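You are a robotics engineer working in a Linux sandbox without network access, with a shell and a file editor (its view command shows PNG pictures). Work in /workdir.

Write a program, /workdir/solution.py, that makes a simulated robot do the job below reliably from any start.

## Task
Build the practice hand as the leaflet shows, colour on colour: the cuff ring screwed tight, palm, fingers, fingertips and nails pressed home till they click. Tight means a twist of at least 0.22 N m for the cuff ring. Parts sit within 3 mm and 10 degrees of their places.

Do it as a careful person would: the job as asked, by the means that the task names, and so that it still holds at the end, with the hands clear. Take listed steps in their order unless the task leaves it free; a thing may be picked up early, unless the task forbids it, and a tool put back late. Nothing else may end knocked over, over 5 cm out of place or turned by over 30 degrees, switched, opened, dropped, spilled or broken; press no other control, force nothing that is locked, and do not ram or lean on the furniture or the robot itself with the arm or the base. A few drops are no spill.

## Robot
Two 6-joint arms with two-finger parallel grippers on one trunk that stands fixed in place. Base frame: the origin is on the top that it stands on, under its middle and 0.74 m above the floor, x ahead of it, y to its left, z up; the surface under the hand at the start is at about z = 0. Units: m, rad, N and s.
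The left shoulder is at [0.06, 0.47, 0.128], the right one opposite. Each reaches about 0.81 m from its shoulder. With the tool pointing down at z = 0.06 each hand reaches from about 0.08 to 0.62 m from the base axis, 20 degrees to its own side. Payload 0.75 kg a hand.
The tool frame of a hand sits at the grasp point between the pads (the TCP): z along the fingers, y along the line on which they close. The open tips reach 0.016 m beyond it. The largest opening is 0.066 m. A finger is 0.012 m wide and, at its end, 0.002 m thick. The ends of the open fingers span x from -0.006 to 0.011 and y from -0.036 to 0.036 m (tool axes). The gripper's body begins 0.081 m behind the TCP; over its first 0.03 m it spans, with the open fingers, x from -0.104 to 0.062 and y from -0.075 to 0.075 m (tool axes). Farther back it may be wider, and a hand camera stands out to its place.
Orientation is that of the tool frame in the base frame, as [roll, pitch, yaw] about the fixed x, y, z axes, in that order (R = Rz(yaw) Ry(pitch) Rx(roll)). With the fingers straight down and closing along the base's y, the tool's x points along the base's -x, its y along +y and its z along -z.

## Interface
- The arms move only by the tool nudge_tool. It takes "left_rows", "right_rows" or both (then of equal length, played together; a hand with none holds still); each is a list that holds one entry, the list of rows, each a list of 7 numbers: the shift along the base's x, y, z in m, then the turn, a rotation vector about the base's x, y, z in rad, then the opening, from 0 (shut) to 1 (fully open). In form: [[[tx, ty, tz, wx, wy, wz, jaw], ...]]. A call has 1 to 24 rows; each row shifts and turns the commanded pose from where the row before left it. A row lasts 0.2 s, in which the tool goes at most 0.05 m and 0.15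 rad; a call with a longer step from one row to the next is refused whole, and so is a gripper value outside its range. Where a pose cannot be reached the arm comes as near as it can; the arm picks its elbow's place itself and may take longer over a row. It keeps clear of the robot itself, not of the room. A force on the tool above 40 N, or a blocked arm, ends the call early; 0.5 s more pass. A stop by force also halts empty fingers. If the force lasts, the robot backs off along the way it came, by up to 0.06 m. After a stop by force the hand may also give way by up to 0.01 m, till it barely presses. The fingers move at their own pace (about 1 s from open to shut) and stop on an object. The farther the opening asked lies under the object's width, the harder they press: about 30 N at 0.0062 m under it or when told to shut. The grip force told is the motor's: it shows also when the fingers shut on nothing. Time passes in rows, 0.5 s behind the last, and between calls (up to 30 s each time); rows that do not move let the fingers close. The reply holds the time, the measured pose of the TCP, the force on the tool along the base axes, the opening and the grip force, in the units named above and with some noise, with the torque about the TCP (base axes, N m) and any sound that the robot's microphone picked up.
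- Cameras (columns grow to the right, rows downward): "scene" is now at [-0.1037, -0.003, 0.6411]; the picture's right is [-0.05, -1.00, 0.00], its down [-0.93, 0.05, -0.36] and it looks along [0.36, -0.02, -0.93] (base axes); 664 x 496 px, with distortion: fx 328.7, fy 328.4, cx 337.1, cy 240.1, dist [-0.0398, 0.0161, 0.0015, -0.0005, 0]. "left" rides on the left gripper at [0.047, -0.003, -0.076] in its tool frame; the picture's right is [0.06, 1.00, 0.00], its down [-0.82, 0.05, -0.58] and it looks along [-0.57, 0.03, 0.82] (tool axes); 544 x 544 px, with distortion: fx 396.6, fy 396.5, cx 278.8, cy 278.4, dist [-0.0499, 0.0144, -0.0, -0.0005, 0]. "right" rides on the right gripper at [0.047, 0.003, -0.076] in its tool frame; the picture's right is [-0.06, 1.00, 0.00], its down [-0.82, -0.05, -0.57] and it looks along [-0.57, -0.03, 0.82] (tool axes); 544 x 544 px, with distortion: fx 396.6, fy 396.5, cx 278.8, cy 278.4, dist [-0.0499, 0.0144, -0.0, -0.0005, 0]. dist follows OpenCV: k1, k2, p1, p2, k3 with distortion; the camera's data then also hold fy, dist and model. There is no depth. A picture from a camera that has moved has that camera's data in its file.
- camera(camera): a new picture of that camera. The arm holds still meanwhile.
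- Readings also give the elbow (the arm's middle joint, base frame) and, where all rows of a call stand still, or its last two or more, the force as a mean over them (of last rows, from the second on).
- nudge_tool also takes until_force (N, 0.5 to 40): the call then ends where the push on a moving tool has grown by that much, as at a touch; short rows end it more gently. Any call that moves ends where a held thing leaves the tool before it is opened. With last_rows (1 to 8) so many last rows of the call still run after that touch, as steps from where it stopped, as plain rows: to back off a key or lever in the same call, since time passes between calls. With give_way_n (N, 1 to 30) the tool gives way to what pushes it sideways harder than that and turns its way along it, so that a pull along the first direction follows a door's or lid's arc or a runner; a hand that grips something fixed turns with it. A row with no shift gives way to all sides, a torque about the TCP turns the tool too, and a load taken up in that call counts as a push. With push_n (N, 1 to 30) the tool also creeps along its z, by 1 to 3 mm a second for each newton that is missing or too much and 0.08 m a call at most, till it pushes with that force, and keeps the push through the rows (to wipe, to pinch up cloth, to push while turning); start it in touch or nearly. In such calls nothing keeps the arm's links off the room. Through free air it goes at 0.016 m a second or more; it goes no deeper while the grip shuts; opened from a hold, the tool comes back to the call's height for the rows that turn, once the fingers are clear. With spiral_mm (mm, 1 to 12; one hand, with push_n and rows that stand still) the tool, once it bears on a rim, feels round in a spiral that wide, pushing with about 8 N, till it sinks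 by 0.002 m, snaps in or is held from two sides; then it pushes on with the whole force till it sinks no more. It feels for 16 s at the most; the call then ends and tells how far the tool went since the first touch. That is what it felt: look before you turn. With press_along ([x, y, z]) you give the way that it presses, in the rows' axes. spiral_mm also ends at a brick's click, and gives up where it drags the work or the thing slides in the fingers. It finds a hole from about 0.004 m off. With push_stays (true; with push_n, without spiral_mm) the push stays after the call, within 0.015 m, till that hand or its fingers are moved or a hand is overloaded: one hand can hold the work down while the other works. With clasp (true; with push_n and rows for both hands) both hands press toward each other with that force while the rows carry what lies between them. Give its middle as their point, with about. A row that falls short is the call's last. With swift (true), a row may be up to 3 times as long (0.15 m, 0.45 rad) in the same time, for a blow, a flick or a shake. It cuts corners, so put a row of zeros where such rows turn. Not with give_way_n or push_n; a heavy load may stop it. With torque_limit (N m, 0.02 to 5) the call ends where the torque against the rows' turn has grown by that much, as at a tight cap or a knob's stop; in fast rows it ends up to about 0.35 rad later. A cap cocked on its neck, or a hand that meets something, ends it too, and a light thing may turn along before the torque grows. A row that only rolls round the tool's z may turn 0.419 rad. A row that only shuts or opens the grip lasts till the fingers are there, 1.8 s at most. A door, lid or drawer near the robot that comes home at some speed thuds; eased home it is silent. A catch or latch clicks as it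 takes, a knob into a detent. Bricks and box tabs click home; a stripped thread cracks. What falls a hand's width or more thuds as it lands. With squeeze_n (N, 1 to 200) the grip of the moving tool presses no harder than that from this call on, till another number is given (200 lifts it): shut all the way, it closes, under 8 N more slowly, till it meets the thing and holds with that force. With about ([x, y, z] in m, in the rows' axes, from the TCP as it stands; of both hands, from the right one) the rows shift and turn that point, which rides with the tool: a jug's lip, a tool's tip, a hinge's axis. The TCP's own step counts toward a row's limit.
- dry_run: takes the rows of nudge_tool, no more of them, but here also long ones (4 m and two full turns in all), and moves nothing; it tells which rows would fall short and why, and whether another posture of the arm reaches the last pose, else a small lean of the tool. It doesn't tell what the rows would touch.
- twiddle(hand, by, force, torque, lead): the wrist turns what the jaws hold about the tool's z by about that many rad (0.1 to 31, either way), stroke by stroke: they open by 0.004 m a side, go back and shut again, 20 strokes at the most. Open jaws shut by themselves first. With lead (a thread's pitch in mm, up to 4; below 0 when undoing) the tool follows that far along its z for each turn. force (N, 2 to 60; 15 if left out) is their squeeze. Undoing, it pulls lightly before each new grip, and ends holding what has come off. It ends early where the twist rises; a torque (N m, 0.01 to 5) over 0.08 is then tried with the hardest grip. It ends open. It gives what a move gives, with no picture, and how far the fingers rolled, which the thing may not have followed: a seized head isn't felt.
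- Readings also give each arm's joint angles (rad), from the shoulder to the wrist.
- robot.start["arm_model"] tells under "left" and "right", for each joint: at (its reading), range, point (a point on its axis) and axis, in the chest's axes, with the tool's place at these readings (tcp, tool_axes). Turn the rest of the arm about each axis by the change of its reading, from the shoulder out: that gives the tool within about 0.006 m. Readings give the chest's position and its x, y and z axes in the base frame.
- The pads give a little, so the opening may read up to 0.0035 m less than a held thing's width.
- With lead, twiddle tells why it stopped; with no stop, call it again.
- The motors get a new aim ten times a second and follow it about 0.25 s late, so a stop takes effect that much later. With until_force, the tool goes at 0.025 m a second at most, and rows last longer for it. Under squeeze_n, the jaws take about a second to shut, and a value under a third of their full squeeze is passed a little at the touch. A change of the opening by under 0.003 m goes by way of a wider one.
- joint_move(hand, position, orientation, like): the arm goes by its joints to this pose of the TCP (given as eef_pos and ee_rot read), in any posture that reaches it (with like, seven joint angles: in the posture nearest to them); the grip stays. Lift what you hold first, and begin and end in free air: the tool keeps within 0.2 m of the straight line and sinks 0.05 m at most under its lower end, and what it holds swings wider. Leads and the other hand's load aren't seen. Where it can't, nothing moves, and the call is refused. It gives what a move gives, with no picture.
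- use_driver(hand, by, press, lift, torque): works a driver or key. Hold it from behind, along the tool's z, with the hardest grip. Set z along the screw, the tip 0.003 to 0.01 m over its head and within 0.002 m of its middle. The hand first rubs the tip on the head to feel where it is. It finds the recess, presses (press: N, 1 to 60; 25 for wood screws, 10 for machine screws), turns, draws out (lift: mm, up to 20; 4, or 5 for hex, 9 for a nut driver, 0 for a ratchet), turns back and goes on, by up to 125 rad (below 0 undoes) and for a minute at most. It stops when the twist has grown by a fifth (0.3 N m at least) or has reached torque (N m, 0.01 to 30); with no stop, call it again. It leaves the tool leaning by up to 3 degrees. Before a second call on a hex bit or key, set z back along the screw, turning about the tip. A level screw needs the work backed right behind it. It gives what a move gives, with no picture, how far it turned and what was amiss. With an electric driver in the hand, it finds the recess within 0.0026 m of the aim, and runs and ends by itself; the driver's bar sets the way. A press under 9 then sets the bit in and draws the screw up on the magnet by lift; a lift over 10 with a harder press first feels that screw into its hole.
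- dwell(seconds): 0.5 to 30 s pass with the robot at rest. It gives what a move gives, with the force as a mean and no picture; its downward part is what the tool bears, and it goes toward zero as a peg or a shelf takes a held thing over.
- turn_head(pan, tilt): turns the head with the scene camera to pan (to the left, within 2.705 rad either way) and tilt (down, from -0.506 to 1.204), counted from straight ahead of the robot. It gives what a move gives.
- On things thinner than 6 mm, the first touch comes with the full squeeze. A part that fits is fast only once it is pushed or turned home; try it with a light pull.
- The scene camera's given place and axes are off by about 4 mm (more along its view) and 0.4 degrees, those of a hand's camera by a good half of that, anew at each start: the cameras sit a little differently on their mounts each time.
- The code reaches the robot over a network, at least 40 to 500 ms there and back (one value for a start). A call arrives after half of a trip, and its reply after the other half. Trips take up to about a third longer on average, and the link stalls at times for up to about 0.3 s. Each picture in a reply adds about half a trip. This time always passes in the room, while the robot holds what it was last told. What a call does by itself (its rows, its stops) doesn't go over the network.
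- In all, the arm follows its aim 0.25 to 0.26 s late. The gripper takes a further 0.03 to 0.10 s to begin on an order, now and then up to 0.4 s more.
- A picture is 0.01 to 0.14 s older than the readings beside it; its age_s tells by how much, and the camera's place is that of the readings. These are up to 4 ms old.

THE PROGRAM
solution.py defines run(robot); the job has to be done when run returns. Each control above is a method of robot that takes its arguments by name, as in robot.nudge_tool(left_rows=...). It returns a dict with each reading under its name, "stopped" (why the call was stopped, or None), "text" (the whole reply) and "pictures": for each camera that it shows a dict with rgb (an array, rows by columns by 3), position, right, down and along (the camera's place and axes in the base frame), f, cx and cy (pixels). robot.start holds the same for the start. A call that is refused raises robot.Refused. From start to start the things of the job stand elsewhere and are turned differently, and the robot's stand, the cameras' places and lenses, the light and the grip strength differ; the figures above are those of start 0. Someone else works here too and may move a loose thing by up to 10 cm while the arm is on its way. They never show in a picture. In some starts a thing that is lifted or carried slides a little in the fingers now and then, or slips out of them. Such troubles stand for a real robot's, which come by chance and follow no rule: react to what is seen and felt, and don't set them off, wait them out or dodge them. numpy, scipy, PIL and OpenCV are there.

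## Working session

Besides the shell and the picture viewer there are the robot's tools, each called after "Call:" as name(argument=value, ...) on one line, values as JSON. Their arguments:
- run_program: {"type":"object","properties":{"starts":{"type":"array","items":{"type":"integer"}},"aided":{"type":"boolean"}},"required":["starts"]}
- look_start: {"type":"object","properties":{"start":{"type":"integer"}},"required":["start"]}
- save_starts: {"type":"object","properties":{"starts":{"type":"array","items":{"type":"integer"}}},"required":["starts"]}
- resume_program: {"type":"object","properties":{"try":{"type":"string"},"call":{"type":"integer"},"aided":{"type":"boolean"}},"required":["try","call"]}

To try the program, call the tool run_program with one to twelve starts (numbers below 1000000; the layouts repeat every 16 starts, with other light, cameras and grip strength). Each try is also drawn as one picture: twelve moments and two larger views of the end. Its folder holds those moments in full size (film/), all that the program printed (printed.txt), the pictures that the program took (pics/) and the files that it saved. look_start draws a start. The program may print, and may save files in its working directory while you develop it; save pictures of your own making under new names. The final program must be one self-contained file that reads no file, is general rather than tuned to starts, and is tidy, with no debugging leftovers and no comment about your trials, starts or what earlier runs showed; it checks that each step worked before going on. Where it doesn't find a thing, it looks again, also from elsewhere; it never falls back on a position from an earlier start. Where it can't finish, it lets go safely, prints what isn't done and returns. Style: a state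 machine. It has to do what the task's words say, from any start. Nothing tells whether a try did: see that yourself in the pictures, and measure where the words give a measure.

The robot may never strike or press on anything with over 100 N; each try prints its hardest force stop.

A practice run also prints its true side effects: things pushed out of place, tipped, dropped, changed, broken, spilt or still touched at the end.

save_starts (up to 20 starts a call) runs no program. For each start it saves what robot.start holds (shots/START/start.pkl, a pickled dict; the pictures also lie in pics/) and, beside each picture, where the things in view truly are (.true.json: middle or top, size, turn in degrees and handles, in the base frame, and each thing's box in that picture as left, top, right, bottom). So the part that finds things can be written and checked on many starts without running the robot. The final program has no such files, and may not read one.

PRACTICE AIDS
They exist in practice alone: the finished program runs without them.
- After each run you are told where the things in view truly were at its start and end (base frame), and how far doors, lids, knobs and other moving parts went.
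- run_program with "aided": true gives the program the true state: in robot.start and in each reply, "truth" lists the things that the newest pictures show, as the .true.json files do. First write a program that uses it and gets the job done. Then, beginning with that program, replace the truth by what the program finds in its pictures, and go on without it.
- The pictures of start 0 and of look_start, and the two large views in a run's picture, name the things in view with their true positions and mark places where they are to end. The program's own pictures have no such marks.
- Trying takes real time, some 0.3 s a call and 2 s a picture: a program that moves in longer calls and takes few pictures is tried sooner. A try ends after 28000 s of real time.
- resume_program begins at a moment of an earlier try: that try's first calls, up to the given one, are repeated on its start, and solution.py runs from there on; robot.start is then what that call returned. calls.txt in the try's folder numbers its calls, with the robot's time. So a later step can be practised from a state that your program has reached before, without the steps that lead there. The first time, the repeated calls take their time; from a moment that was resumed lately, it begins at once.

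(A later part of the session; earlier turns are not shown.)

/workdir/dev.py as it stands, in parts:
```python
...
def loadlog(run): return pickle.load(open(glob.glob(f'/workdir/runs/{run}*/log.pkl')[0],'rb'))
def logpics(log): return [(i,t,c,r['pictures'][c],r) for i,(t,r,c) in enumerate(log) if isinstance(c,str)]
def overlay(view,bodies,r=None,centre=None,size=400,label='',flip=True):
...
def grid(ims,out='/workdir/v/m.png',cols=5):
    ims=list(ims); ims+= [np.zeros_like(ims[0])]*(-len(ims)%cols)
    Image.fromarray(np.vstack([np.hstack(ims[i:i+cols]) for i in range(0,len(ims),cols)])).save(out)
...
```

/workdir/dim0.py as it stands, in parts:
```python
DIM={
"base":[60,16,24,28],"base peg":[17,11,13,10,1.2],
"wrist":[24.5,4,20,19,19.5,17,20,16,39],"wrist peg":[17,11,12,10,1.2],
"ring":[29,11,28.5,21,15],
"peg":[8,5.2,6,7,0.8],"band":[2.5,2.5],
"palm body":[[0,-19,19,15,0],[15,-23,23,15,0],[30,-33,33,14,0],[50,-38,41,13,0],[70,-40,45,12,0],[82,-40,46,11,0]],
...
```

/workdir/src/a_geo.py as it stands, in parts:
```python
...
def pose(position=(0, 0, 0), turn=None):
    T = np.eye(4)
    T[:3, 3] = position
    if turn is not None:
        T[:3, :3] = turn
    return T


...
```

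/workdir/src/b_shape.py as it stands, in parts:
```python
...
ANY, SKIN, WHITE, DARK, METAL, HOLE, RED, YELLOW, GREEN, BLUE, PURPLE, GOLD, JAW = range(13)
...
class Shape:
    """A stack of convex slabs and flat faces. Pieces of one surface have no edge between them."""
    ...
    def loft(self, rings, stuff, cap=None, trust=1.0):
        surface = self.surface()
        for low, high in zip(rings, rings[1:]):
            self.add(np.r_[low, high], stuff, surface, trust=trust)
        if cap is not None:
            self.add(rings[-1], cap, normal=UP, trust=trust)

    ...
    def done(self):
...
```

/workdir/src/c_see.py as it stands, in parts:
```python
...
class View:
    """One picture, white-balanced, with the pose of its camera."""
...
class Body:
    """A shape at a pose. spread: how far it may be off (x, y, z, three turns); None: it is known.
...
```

View /workdir/v/m.png

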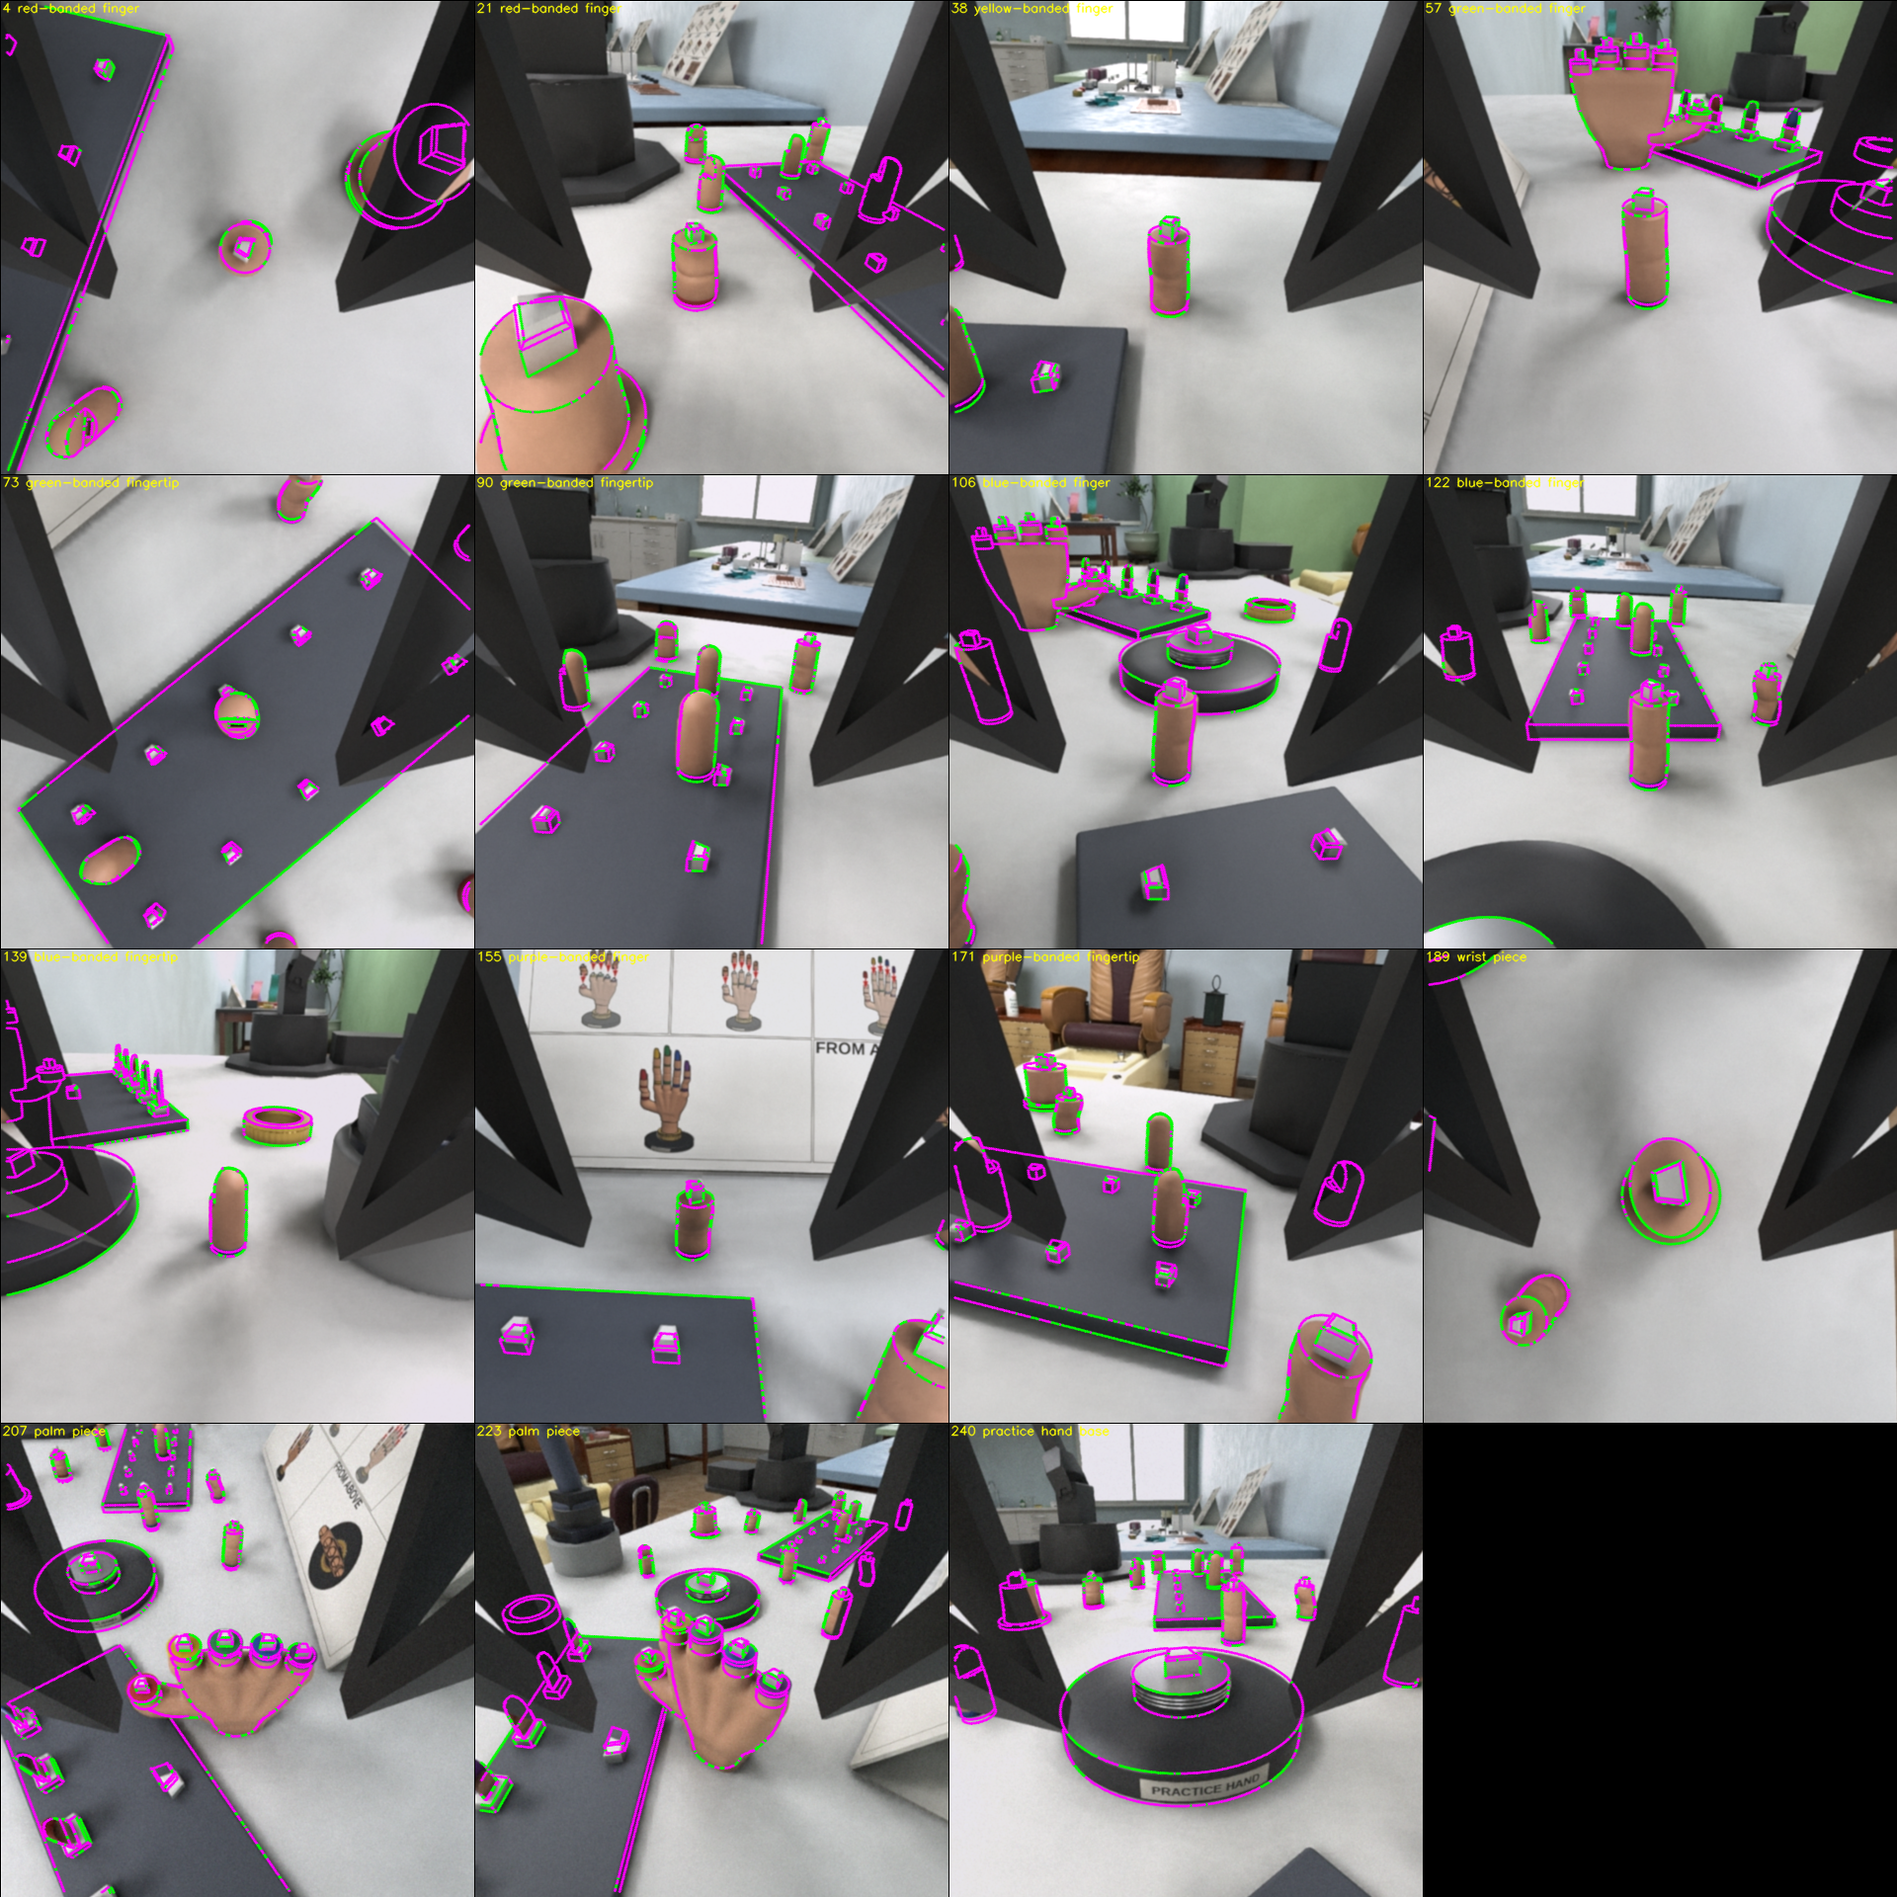

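```bash
cd /workdir; cat >> src/b_shape.py <<'E'


def jaws_shape(width):
    """Both gripper fingers in the tool's frame."""
    s = Shape()
    for side in (-1, 1):
        rings = [np.array([[x, side * (width / MM / 2 + y), z] for x in (x0, x1) for y in (inner, outer)])
                 for z, x0, x1, inner, outer in DIM["jaw"]]
        s.loft(rings, JAW)
    return s.done()
E
cat >> dim0.py <<'E'
DIM["jaw"]=[[16,-3,3,0,2],[-10,-12,12,0.5,13],[-40,-23,23,1.2,26],[-58,-29,29,1.6,28]]
E
cat > t2.py <<'E'
from dev import *
from scipy.optimize import least_squares
P=[x for x in logpics(loadlog('008')) if x[0] in (9,13,44,48,4,38)]+logpics(loadlog('004'))[4:5]+logpics(loadlog('004'))[16:17]
def toolT(r,h): return pose(r[h+'_eef_pos'],Rotation.from_euler('xyz',r[h+'_ee_rot']).as_matrix())
ims=[]
for i,t,c,p,r in P:
    v=View(p); M=inv(toolT(r,c))@v.T; print(i,c,M[:3,3],r[c+'_grip_width'])
    b=Body(jaws_shape(r[c+'_grip_width']),inv(M),held=True)
    v.rgb=200*(np.maximum(v.rgb,0)/200)**0.6
    ims.append(overlay(v,[b],size=480,label=f'{i} {t}'))
grid(ims,cols=4)
E
python3 t2.py
```

```text
9 right [ 0.047  0.003 -0.076] 0.026
13 right [ 0.047  0.003 -0.077] 0.0037
38 left [ 0.048 -0.003 -0.076] 0.04
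44 left [ 0.048 -0.003 -0.076] 0.04
48 left [ 0.048 -0.003 -0.077] 0.0158Traceback (most recent call last):
  File "/workdir/t2.py", line 7, in <module>
    v=View(p); M=inv(toolT(r,c))@v.T; print(i,c,M[:3,3],r[c+'_grip_width'])
                     ~~~~~^^^^^
  File "/workdir/t2.py", line 4, in toolT
    def toolT(r,h): return pose(r[h+'_eef_pos'],Rotation.from_euler('xyz',r[h+'_ee_rot']).as_matrix())
                                ~^^^^^^^^^^^^^^
KeyError: 'right_eef_pos'
```

View /workdir/v/m.png

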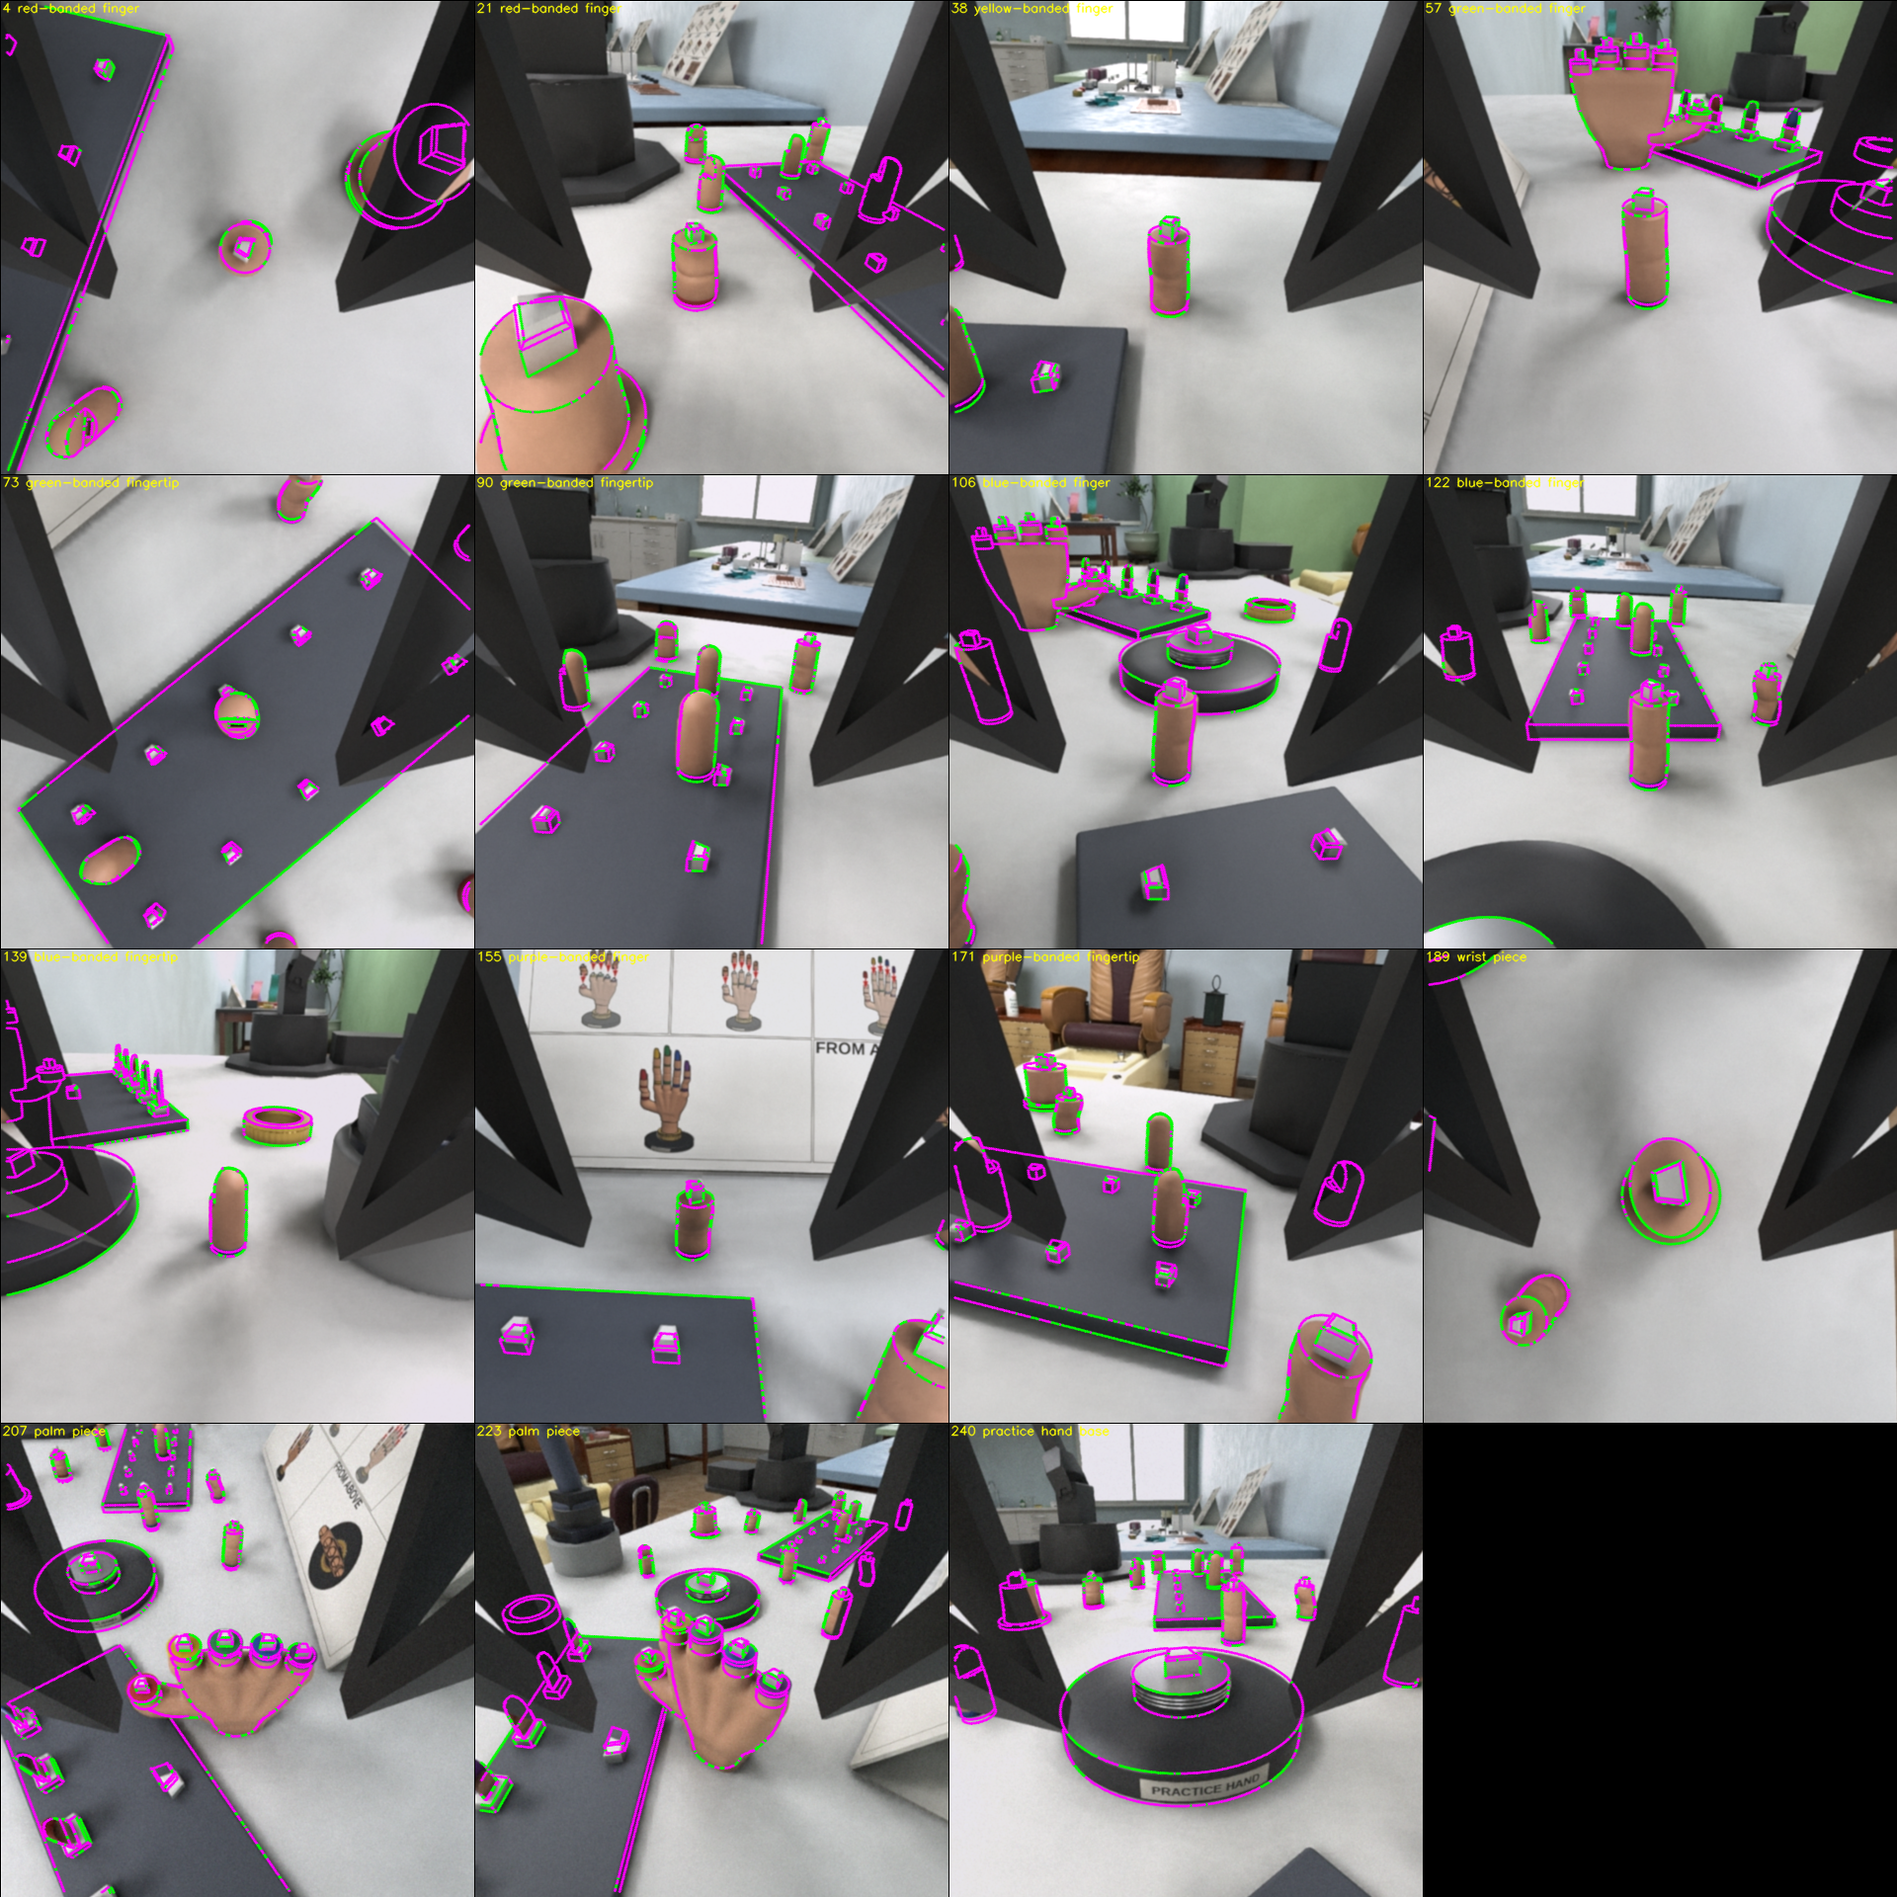

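```bash
cd /workdir; ls -la . src runs; cat lib0.py
```

```text
.:
total 80
drwxr-xr-x  9 agent agent 4096 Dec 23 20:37 .
drwxr-xr-x 22 root  root  4096 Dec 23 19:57 ..
drwxr-xr-x  2 agent agent 4096 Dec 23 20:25 __pycache__
-rw-r--r--  1 agent agent 2376 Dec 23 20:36 dev.py
-rw-r--r--  1 agent agent 1421 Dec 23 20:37 dim0.py
-rw-r--r--  1 agent agent  967 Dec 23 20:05 k0.py
-rw-r--r--  1 agent agent 6431 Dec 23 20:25 lib0.py
-rw-r--r--  1 agent agent 1346 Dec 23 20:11 lv.py
-rw-r--r--  1 agent agent 1005 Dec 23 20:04 mont.py
drwxr-xr-x  2 agent agent 4096 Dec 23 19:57 pics
drwxr-xr-x 11 agent agent 4096 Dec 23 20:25 runs
drwxr-xr-x 18 agent agent 4096 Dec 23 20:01 shots
-rw-r--r--  1 agent agent 1698 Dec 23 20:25 solution.py
drwxr-xr-x  2 agent agent 4096 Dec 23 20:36 src
drwxr-xr-x  3 agent agent 4096 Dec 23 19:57 start0
-rw-r--r--  1 agent agent  664 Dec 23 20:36 t1.py
-rw-r--r--  1 agent agent  568 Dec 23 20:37 t2.py
drwxr-xr-x  2 agent agent 4096 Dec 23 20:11 v

runs:
total 44
drwxr-xr-x 11 agent agent 4096 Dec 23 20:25 .
drwxr-xr-x  9 agent agent 4096 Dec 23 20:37 ..
drwxr-xr-x  3 agent agent 4096 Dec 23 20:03 002_start8
drwxr-xr-x  4 agent agent 4096 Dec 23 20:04 003_start8
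drwxr-xr-x  4 agent agent 4096 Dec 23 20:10 004_start8
drwxr-xr-x  4 agent agent 4096 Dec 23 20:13 005_start8
drwxr-xr-x  4 agent agent 4096 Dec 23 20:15 006_start8
drwxr-xr-x  4 agent agent 4096 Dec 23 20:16 007_start8
drwxr-xr-x  4 agent agent 4096 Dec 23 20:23 008_start8
drwxr-xr-x  4 agent agent 4096 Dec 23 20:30 009_start0
drwxr-xr-x  4 agent agent 4096 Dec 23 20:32 009_start8

src:
total 40
drwxr-xr-x 2 agent agent  4096 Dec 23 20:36 .
drwxr-xr-x 9 agent agent  4096 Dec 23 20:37 ..
-rw-r--r-- 1 agent agent  1623 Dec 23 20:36 a_geo.py
-rw-r--r-- 1 agent agent  9255 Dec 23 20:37 b_shape.py
-rw-r--r-- 1 agent agent 14296 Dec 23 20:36 c_see.py
import numpy as np, pickle, time
from scipy.spatial.transform import Rotation as Rot
np.set_printoptions(precision=4,suppress=True,linewidth=200)
def Rof(r,h): return Rot.from_euler('xyz',r[h+'_ee_rot']).as_matrix()
def Pof(r,h): return np.array(r[h+'_eef_pos'],float)
def Qof(r,h): return np.array(r[h+'_joint angles'],float)[[0,1,3,4,5,6]]
DOWN=np.diag([-1.,1,-1])
def Rz(a): c,s=np.cos(a),np.sin(a); return np.array([[c,-s,0],[s,c,0],[0,0,1.]])
def Ry(a): c,s=np.cos(a),np.sin(a); return np.array([[c,0,s],[0,1.,0],[-s,0,c]])
def Rx(a): c,s=np.cos(a),np.sin(a); return np.array([[1.,0,0],[0,c,-s],[0,s,c]])
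SG={'left':-1.,'right':1.}
SH={'left':np.array([.06,.47,.128]),'right':np.array([.06,-.47,.128])}
LO=np.array([-3.05433,-1.81514,.03491,-3.05433,-1.8326,-3.05433]); HI=np.array([3.05433,1.22173,3.10669,3.05433,2.19911,3.05433])
UA=np.array([.05955,0,.3])
def fk(h,q):
    s=SG[h]; R1=Rz(s*q[0]); R2=R1@Ry(q[1]); R3=R2@Ry(q[2]); R=R3@Rz(s*q[3])@Ry(q[4])@Rz(s*q[5])
    return SH[h]+R2@UA+R3[:,2]*.3+R[:,2]*.2,R
def wrap(a): return (a+np.pi)%(2*np.pi)-np.pi
def ik(h,p,R,flip=False):
    s=SG[h]; w=p-.2*R[:,2]-SH[h]; a=np.arctan2(w[1],w[0]); r=np.hypot(w[0],w[1]); d=np.hypot(r,w[2])
    L=np.linalg.norm(UA); b=np.arctan2(UA[0],UA[2]); c=(d*d-L*L-.09)/(2*L*.3)
    if abs(c)>1: return None
    e=np.arccos(c); q2=np.arctan2(r,w[2])-np.arctan2(.3*np.sin(e),L+.3*np.cos(e))-b; q3=e+b
    M=(Rz(a)@Ry(q2+q3)).T@R
    q5=np.arccos(np.clip(M[2,2],-1,1)); q4=np.arctan2(M[1,2],M[0,2]); q6=np.arctan2(M[2,1],-M[2,0])
    if flip: q5=-q5; q4=wrap(q4+np.pi); q6=wrap(q6+np.pi)
    return np.array([s*a,q2,q3,s*q4,q5,s*q6])
def ok(q,m=0.03): return q is not None and (q>LO+m).all() and (q<HI-m).all()
def tool(az,tilt):
    "tool leaning so that it points along azimuth az by tilt; camera on the near side"
    return Rz(az)@Ry(-tilt)@DOWN
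CAMP=np.array([.047,0,-.076]); CAMZ=np.array([-.574,0,.819])
class Bot:
    def __init__(s,robot):
        s.robot=robot; s.r=robot.start; s.log=[]
        s.p={h:Pof(s.r,h) for h in('left','right')}
        s.R={h:Rof(s.r,h) for h in('left','right')}
        s.j={h:min(1,s.r[h+'_grip_width']/0.066) for h in('left','right')}
        s.log.append(('start',s.r,None)); s.verbose=True
    def play(s,h,rows,tag='go',**kw):
        for i in range(0,len(rows),24):
            s.r=s.robot.nudge_tool(**{h+'_rows':[[list(map(float,r)) for r in rows[i:i+24]]]},**kw)
            for r in rows[i:i+24]:
                s.p[h]=s.p[h]+r[:3]; s.R[h]=Rot.from_rotvec(r[3:6]).as_matrix()@s.R[h]; s.j[h]=r[6]
            s.log.append((tag,s.r,(h,s.p[h].copy(),s.R[h].copy(),s.j[h])))
            if s.r['stopped'] or 'out of reach' in s.r['text']: s.p[h]=Pof(s.r,h); s.R[h]=Rof(s.r,h); break
        extra=[l for l in s.r['text'].split('\n') if not l.startswith(('clock','left_','right_','chest','head pan','left joints allow','right joints allow'))]
        if s.verbose or extra:
            e=Pof(s.r,h)-s.p[h]; er=Rot.from_matrix(Rof(s.r,h)@s.R[h].T).as_rotvec()
            print(len(s.log)-1,tag,h[0],np.round(s.p[h],3),'e',np.round(e*1e3,1),np.round(np.degrees(er),1),'F',s.r[h+'_wrist_force'],'w',s.r[h+'_grip_width'],s.r[h+'_gripper_force'],*extra)
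        return s.r
    def go(s,h,p=None,R=None,jaw=None,v=0.04,w=0.14,tag='go',still=0,**kw):
        p=s.p[h] if p is None else np.array(p,float); R=s.R[h] if R is None else R
        jaw=s.j[h] if jaw is None else jaw
        d=p-s.p[h]; rv=Rot.from_matrix(R@s.R[h].T).as_rotvec()
        n=max(1,int(np.ceil(max(np.linalg.norm(d)/v,np.linalg.norm(rv)/w))))
        if not ok(ik(h,p,R),0.0): print('UNREACH',tag,p); return None
        return s.play(h,[np.r_[d/n,rv/n,jaw]]*n+[np.r_[np.zeros(6),jaw]]*still,tag,**kw)
    def jgo(s,h,p,R,jaw=None,tag='jgo',still=0,**kw):
        "straight in joint space"
        jaw=s.j[h] if jaw is None else jaw
        q0=ik(h,s.p[h],s.R[h]); q1=ik(h,np.array(p,float),R)
        if not ok(q1): print('UNREACH',tag,p,q1); return None
        n=1
        while True:
            P=[(s.p[h],s.R[h])]+[fk(h,q0+(q1-q0)*k/n) for k in range(1,n+1)]
            rows=[np.r_[b[0]-a[0],Rot.from_matrix(b[1]@a[1].T).as_rotvec(),jaw] for a,b in zip(P,P[1:])]
            if all(np.linalg.norm(r[:3])<.045 and np.linalg.norm(r[3:6])<.145 for r in rows): break
            n+=1
        return s.play(h,rows+[np.r_[np.zeros(6),jaw]]*still,tag,**kw)
    def pic(s,c,tag='pic'):
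        s.r={**s.r,**s.robot.camera(camera=c)}; s.log.append((tag,s.r,c)); return s.r['pictures'][c]
    def save(s): pickle.dump(s.log,open('log.pkl','wb'))
def truth(r): return {t['name']:t for t in r['truth']}
import cv2
def ray(p,uv):
    K=np.array([[p['f'],0,p['cx']],[0,p['fy'],p['cy']],[0,0,1]])
    x,y=cv2.undistortPoints(np.array(uv,float).reshape(1,1,2),K,np.array(p['dist'],float))[0,0]
    return x*p['right']+y*p['down']+p['along']
def view(b,h,c,az,tilt,d,tag,safe=0.2):
    R=tool(az,tilt); cam=np.array(c)-R@CAMZ*d; p=cam-R@CAMP
    if not ok(ik(h,p,R)): print('skip',tag,az,tilt); return
    if b.p[h][2]<safe-0.01: b.go(h,np.r_[b.p[h][:2],safe])
    b.jgo(h,np.r_[p[:2],max(safe,p[2])],R)
    b.go(h,p,still=2)
    return b.pic(h,tag)
def apparent(b,h,name,tag='look'):
    p=b.pic(h,tag); t=truth(b.r)[name]; x=t['box']; d=ray(p,[(x[0]+x[2])/2,(x[1]+x[3])/2])
    a=p['position']+d*(t['centre'][2]-p['position'][2])/d[2]; print('apparent-true',np.round((a-t['centre'])*1e3,1)); return a
def servo(b,h,p,n=2,tag='servo'):
    for i in range(n): b.go(h,b.p[h]+p-Pof(b.r,h),tag=tag,still=1)
def show(b,h,name):
    b.pic(h,name); t=truth(b.r).get(name); print('   TRUE',t and (t['centre'],t['yaw'],t['tilt']))
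def proj(p,X):
    X=np.atleast_2d(X)-p['position']; z=X@p['along']; x=X@p['right']/z; y=X@p['down']/z; r=x*x+y*y; k=1+p['dist'][0]*r+p['dist'][1]*r*r
    return np.c_[p['cx']+p['f']*x*k,p['cy']+p['fy']*y*k]
def blob(b,h,c,tag='look'):
    p=b.pic(h,tag); im=cv2.GaussianBlur(p['rgb'],(0,0),1).astype(float)+8
    l=np.log(im); m=(l.max(2)-l.min(2)>0.3)&(im.max(2)>50)
    n,lab,st,ce=cv2.connectedComponentsWithStats(m.astype(np.uint8)); uv=proj(p,c)[0]
    k=min((i for i in range(1,n) if st[i,4]>150),key=lambda i:np.linalg.norm(ce[i]-uv))
    d=ray(p,st[k,:2]+st[k,2:4]/2); a=p['position']+d*(c[2]-p['position'][2])/d[2]; print('apparent-true',np.round((a-c)*1e3,1)); return a
def lookat(b,h,c,az,tilt,d,tag):
    R=tool(az,tilt); p=np.array(c)-R@CAMZ*d-R@CAMP
    if b.jgo(h,p,R,still=2): return b.pic(h,tag)
```

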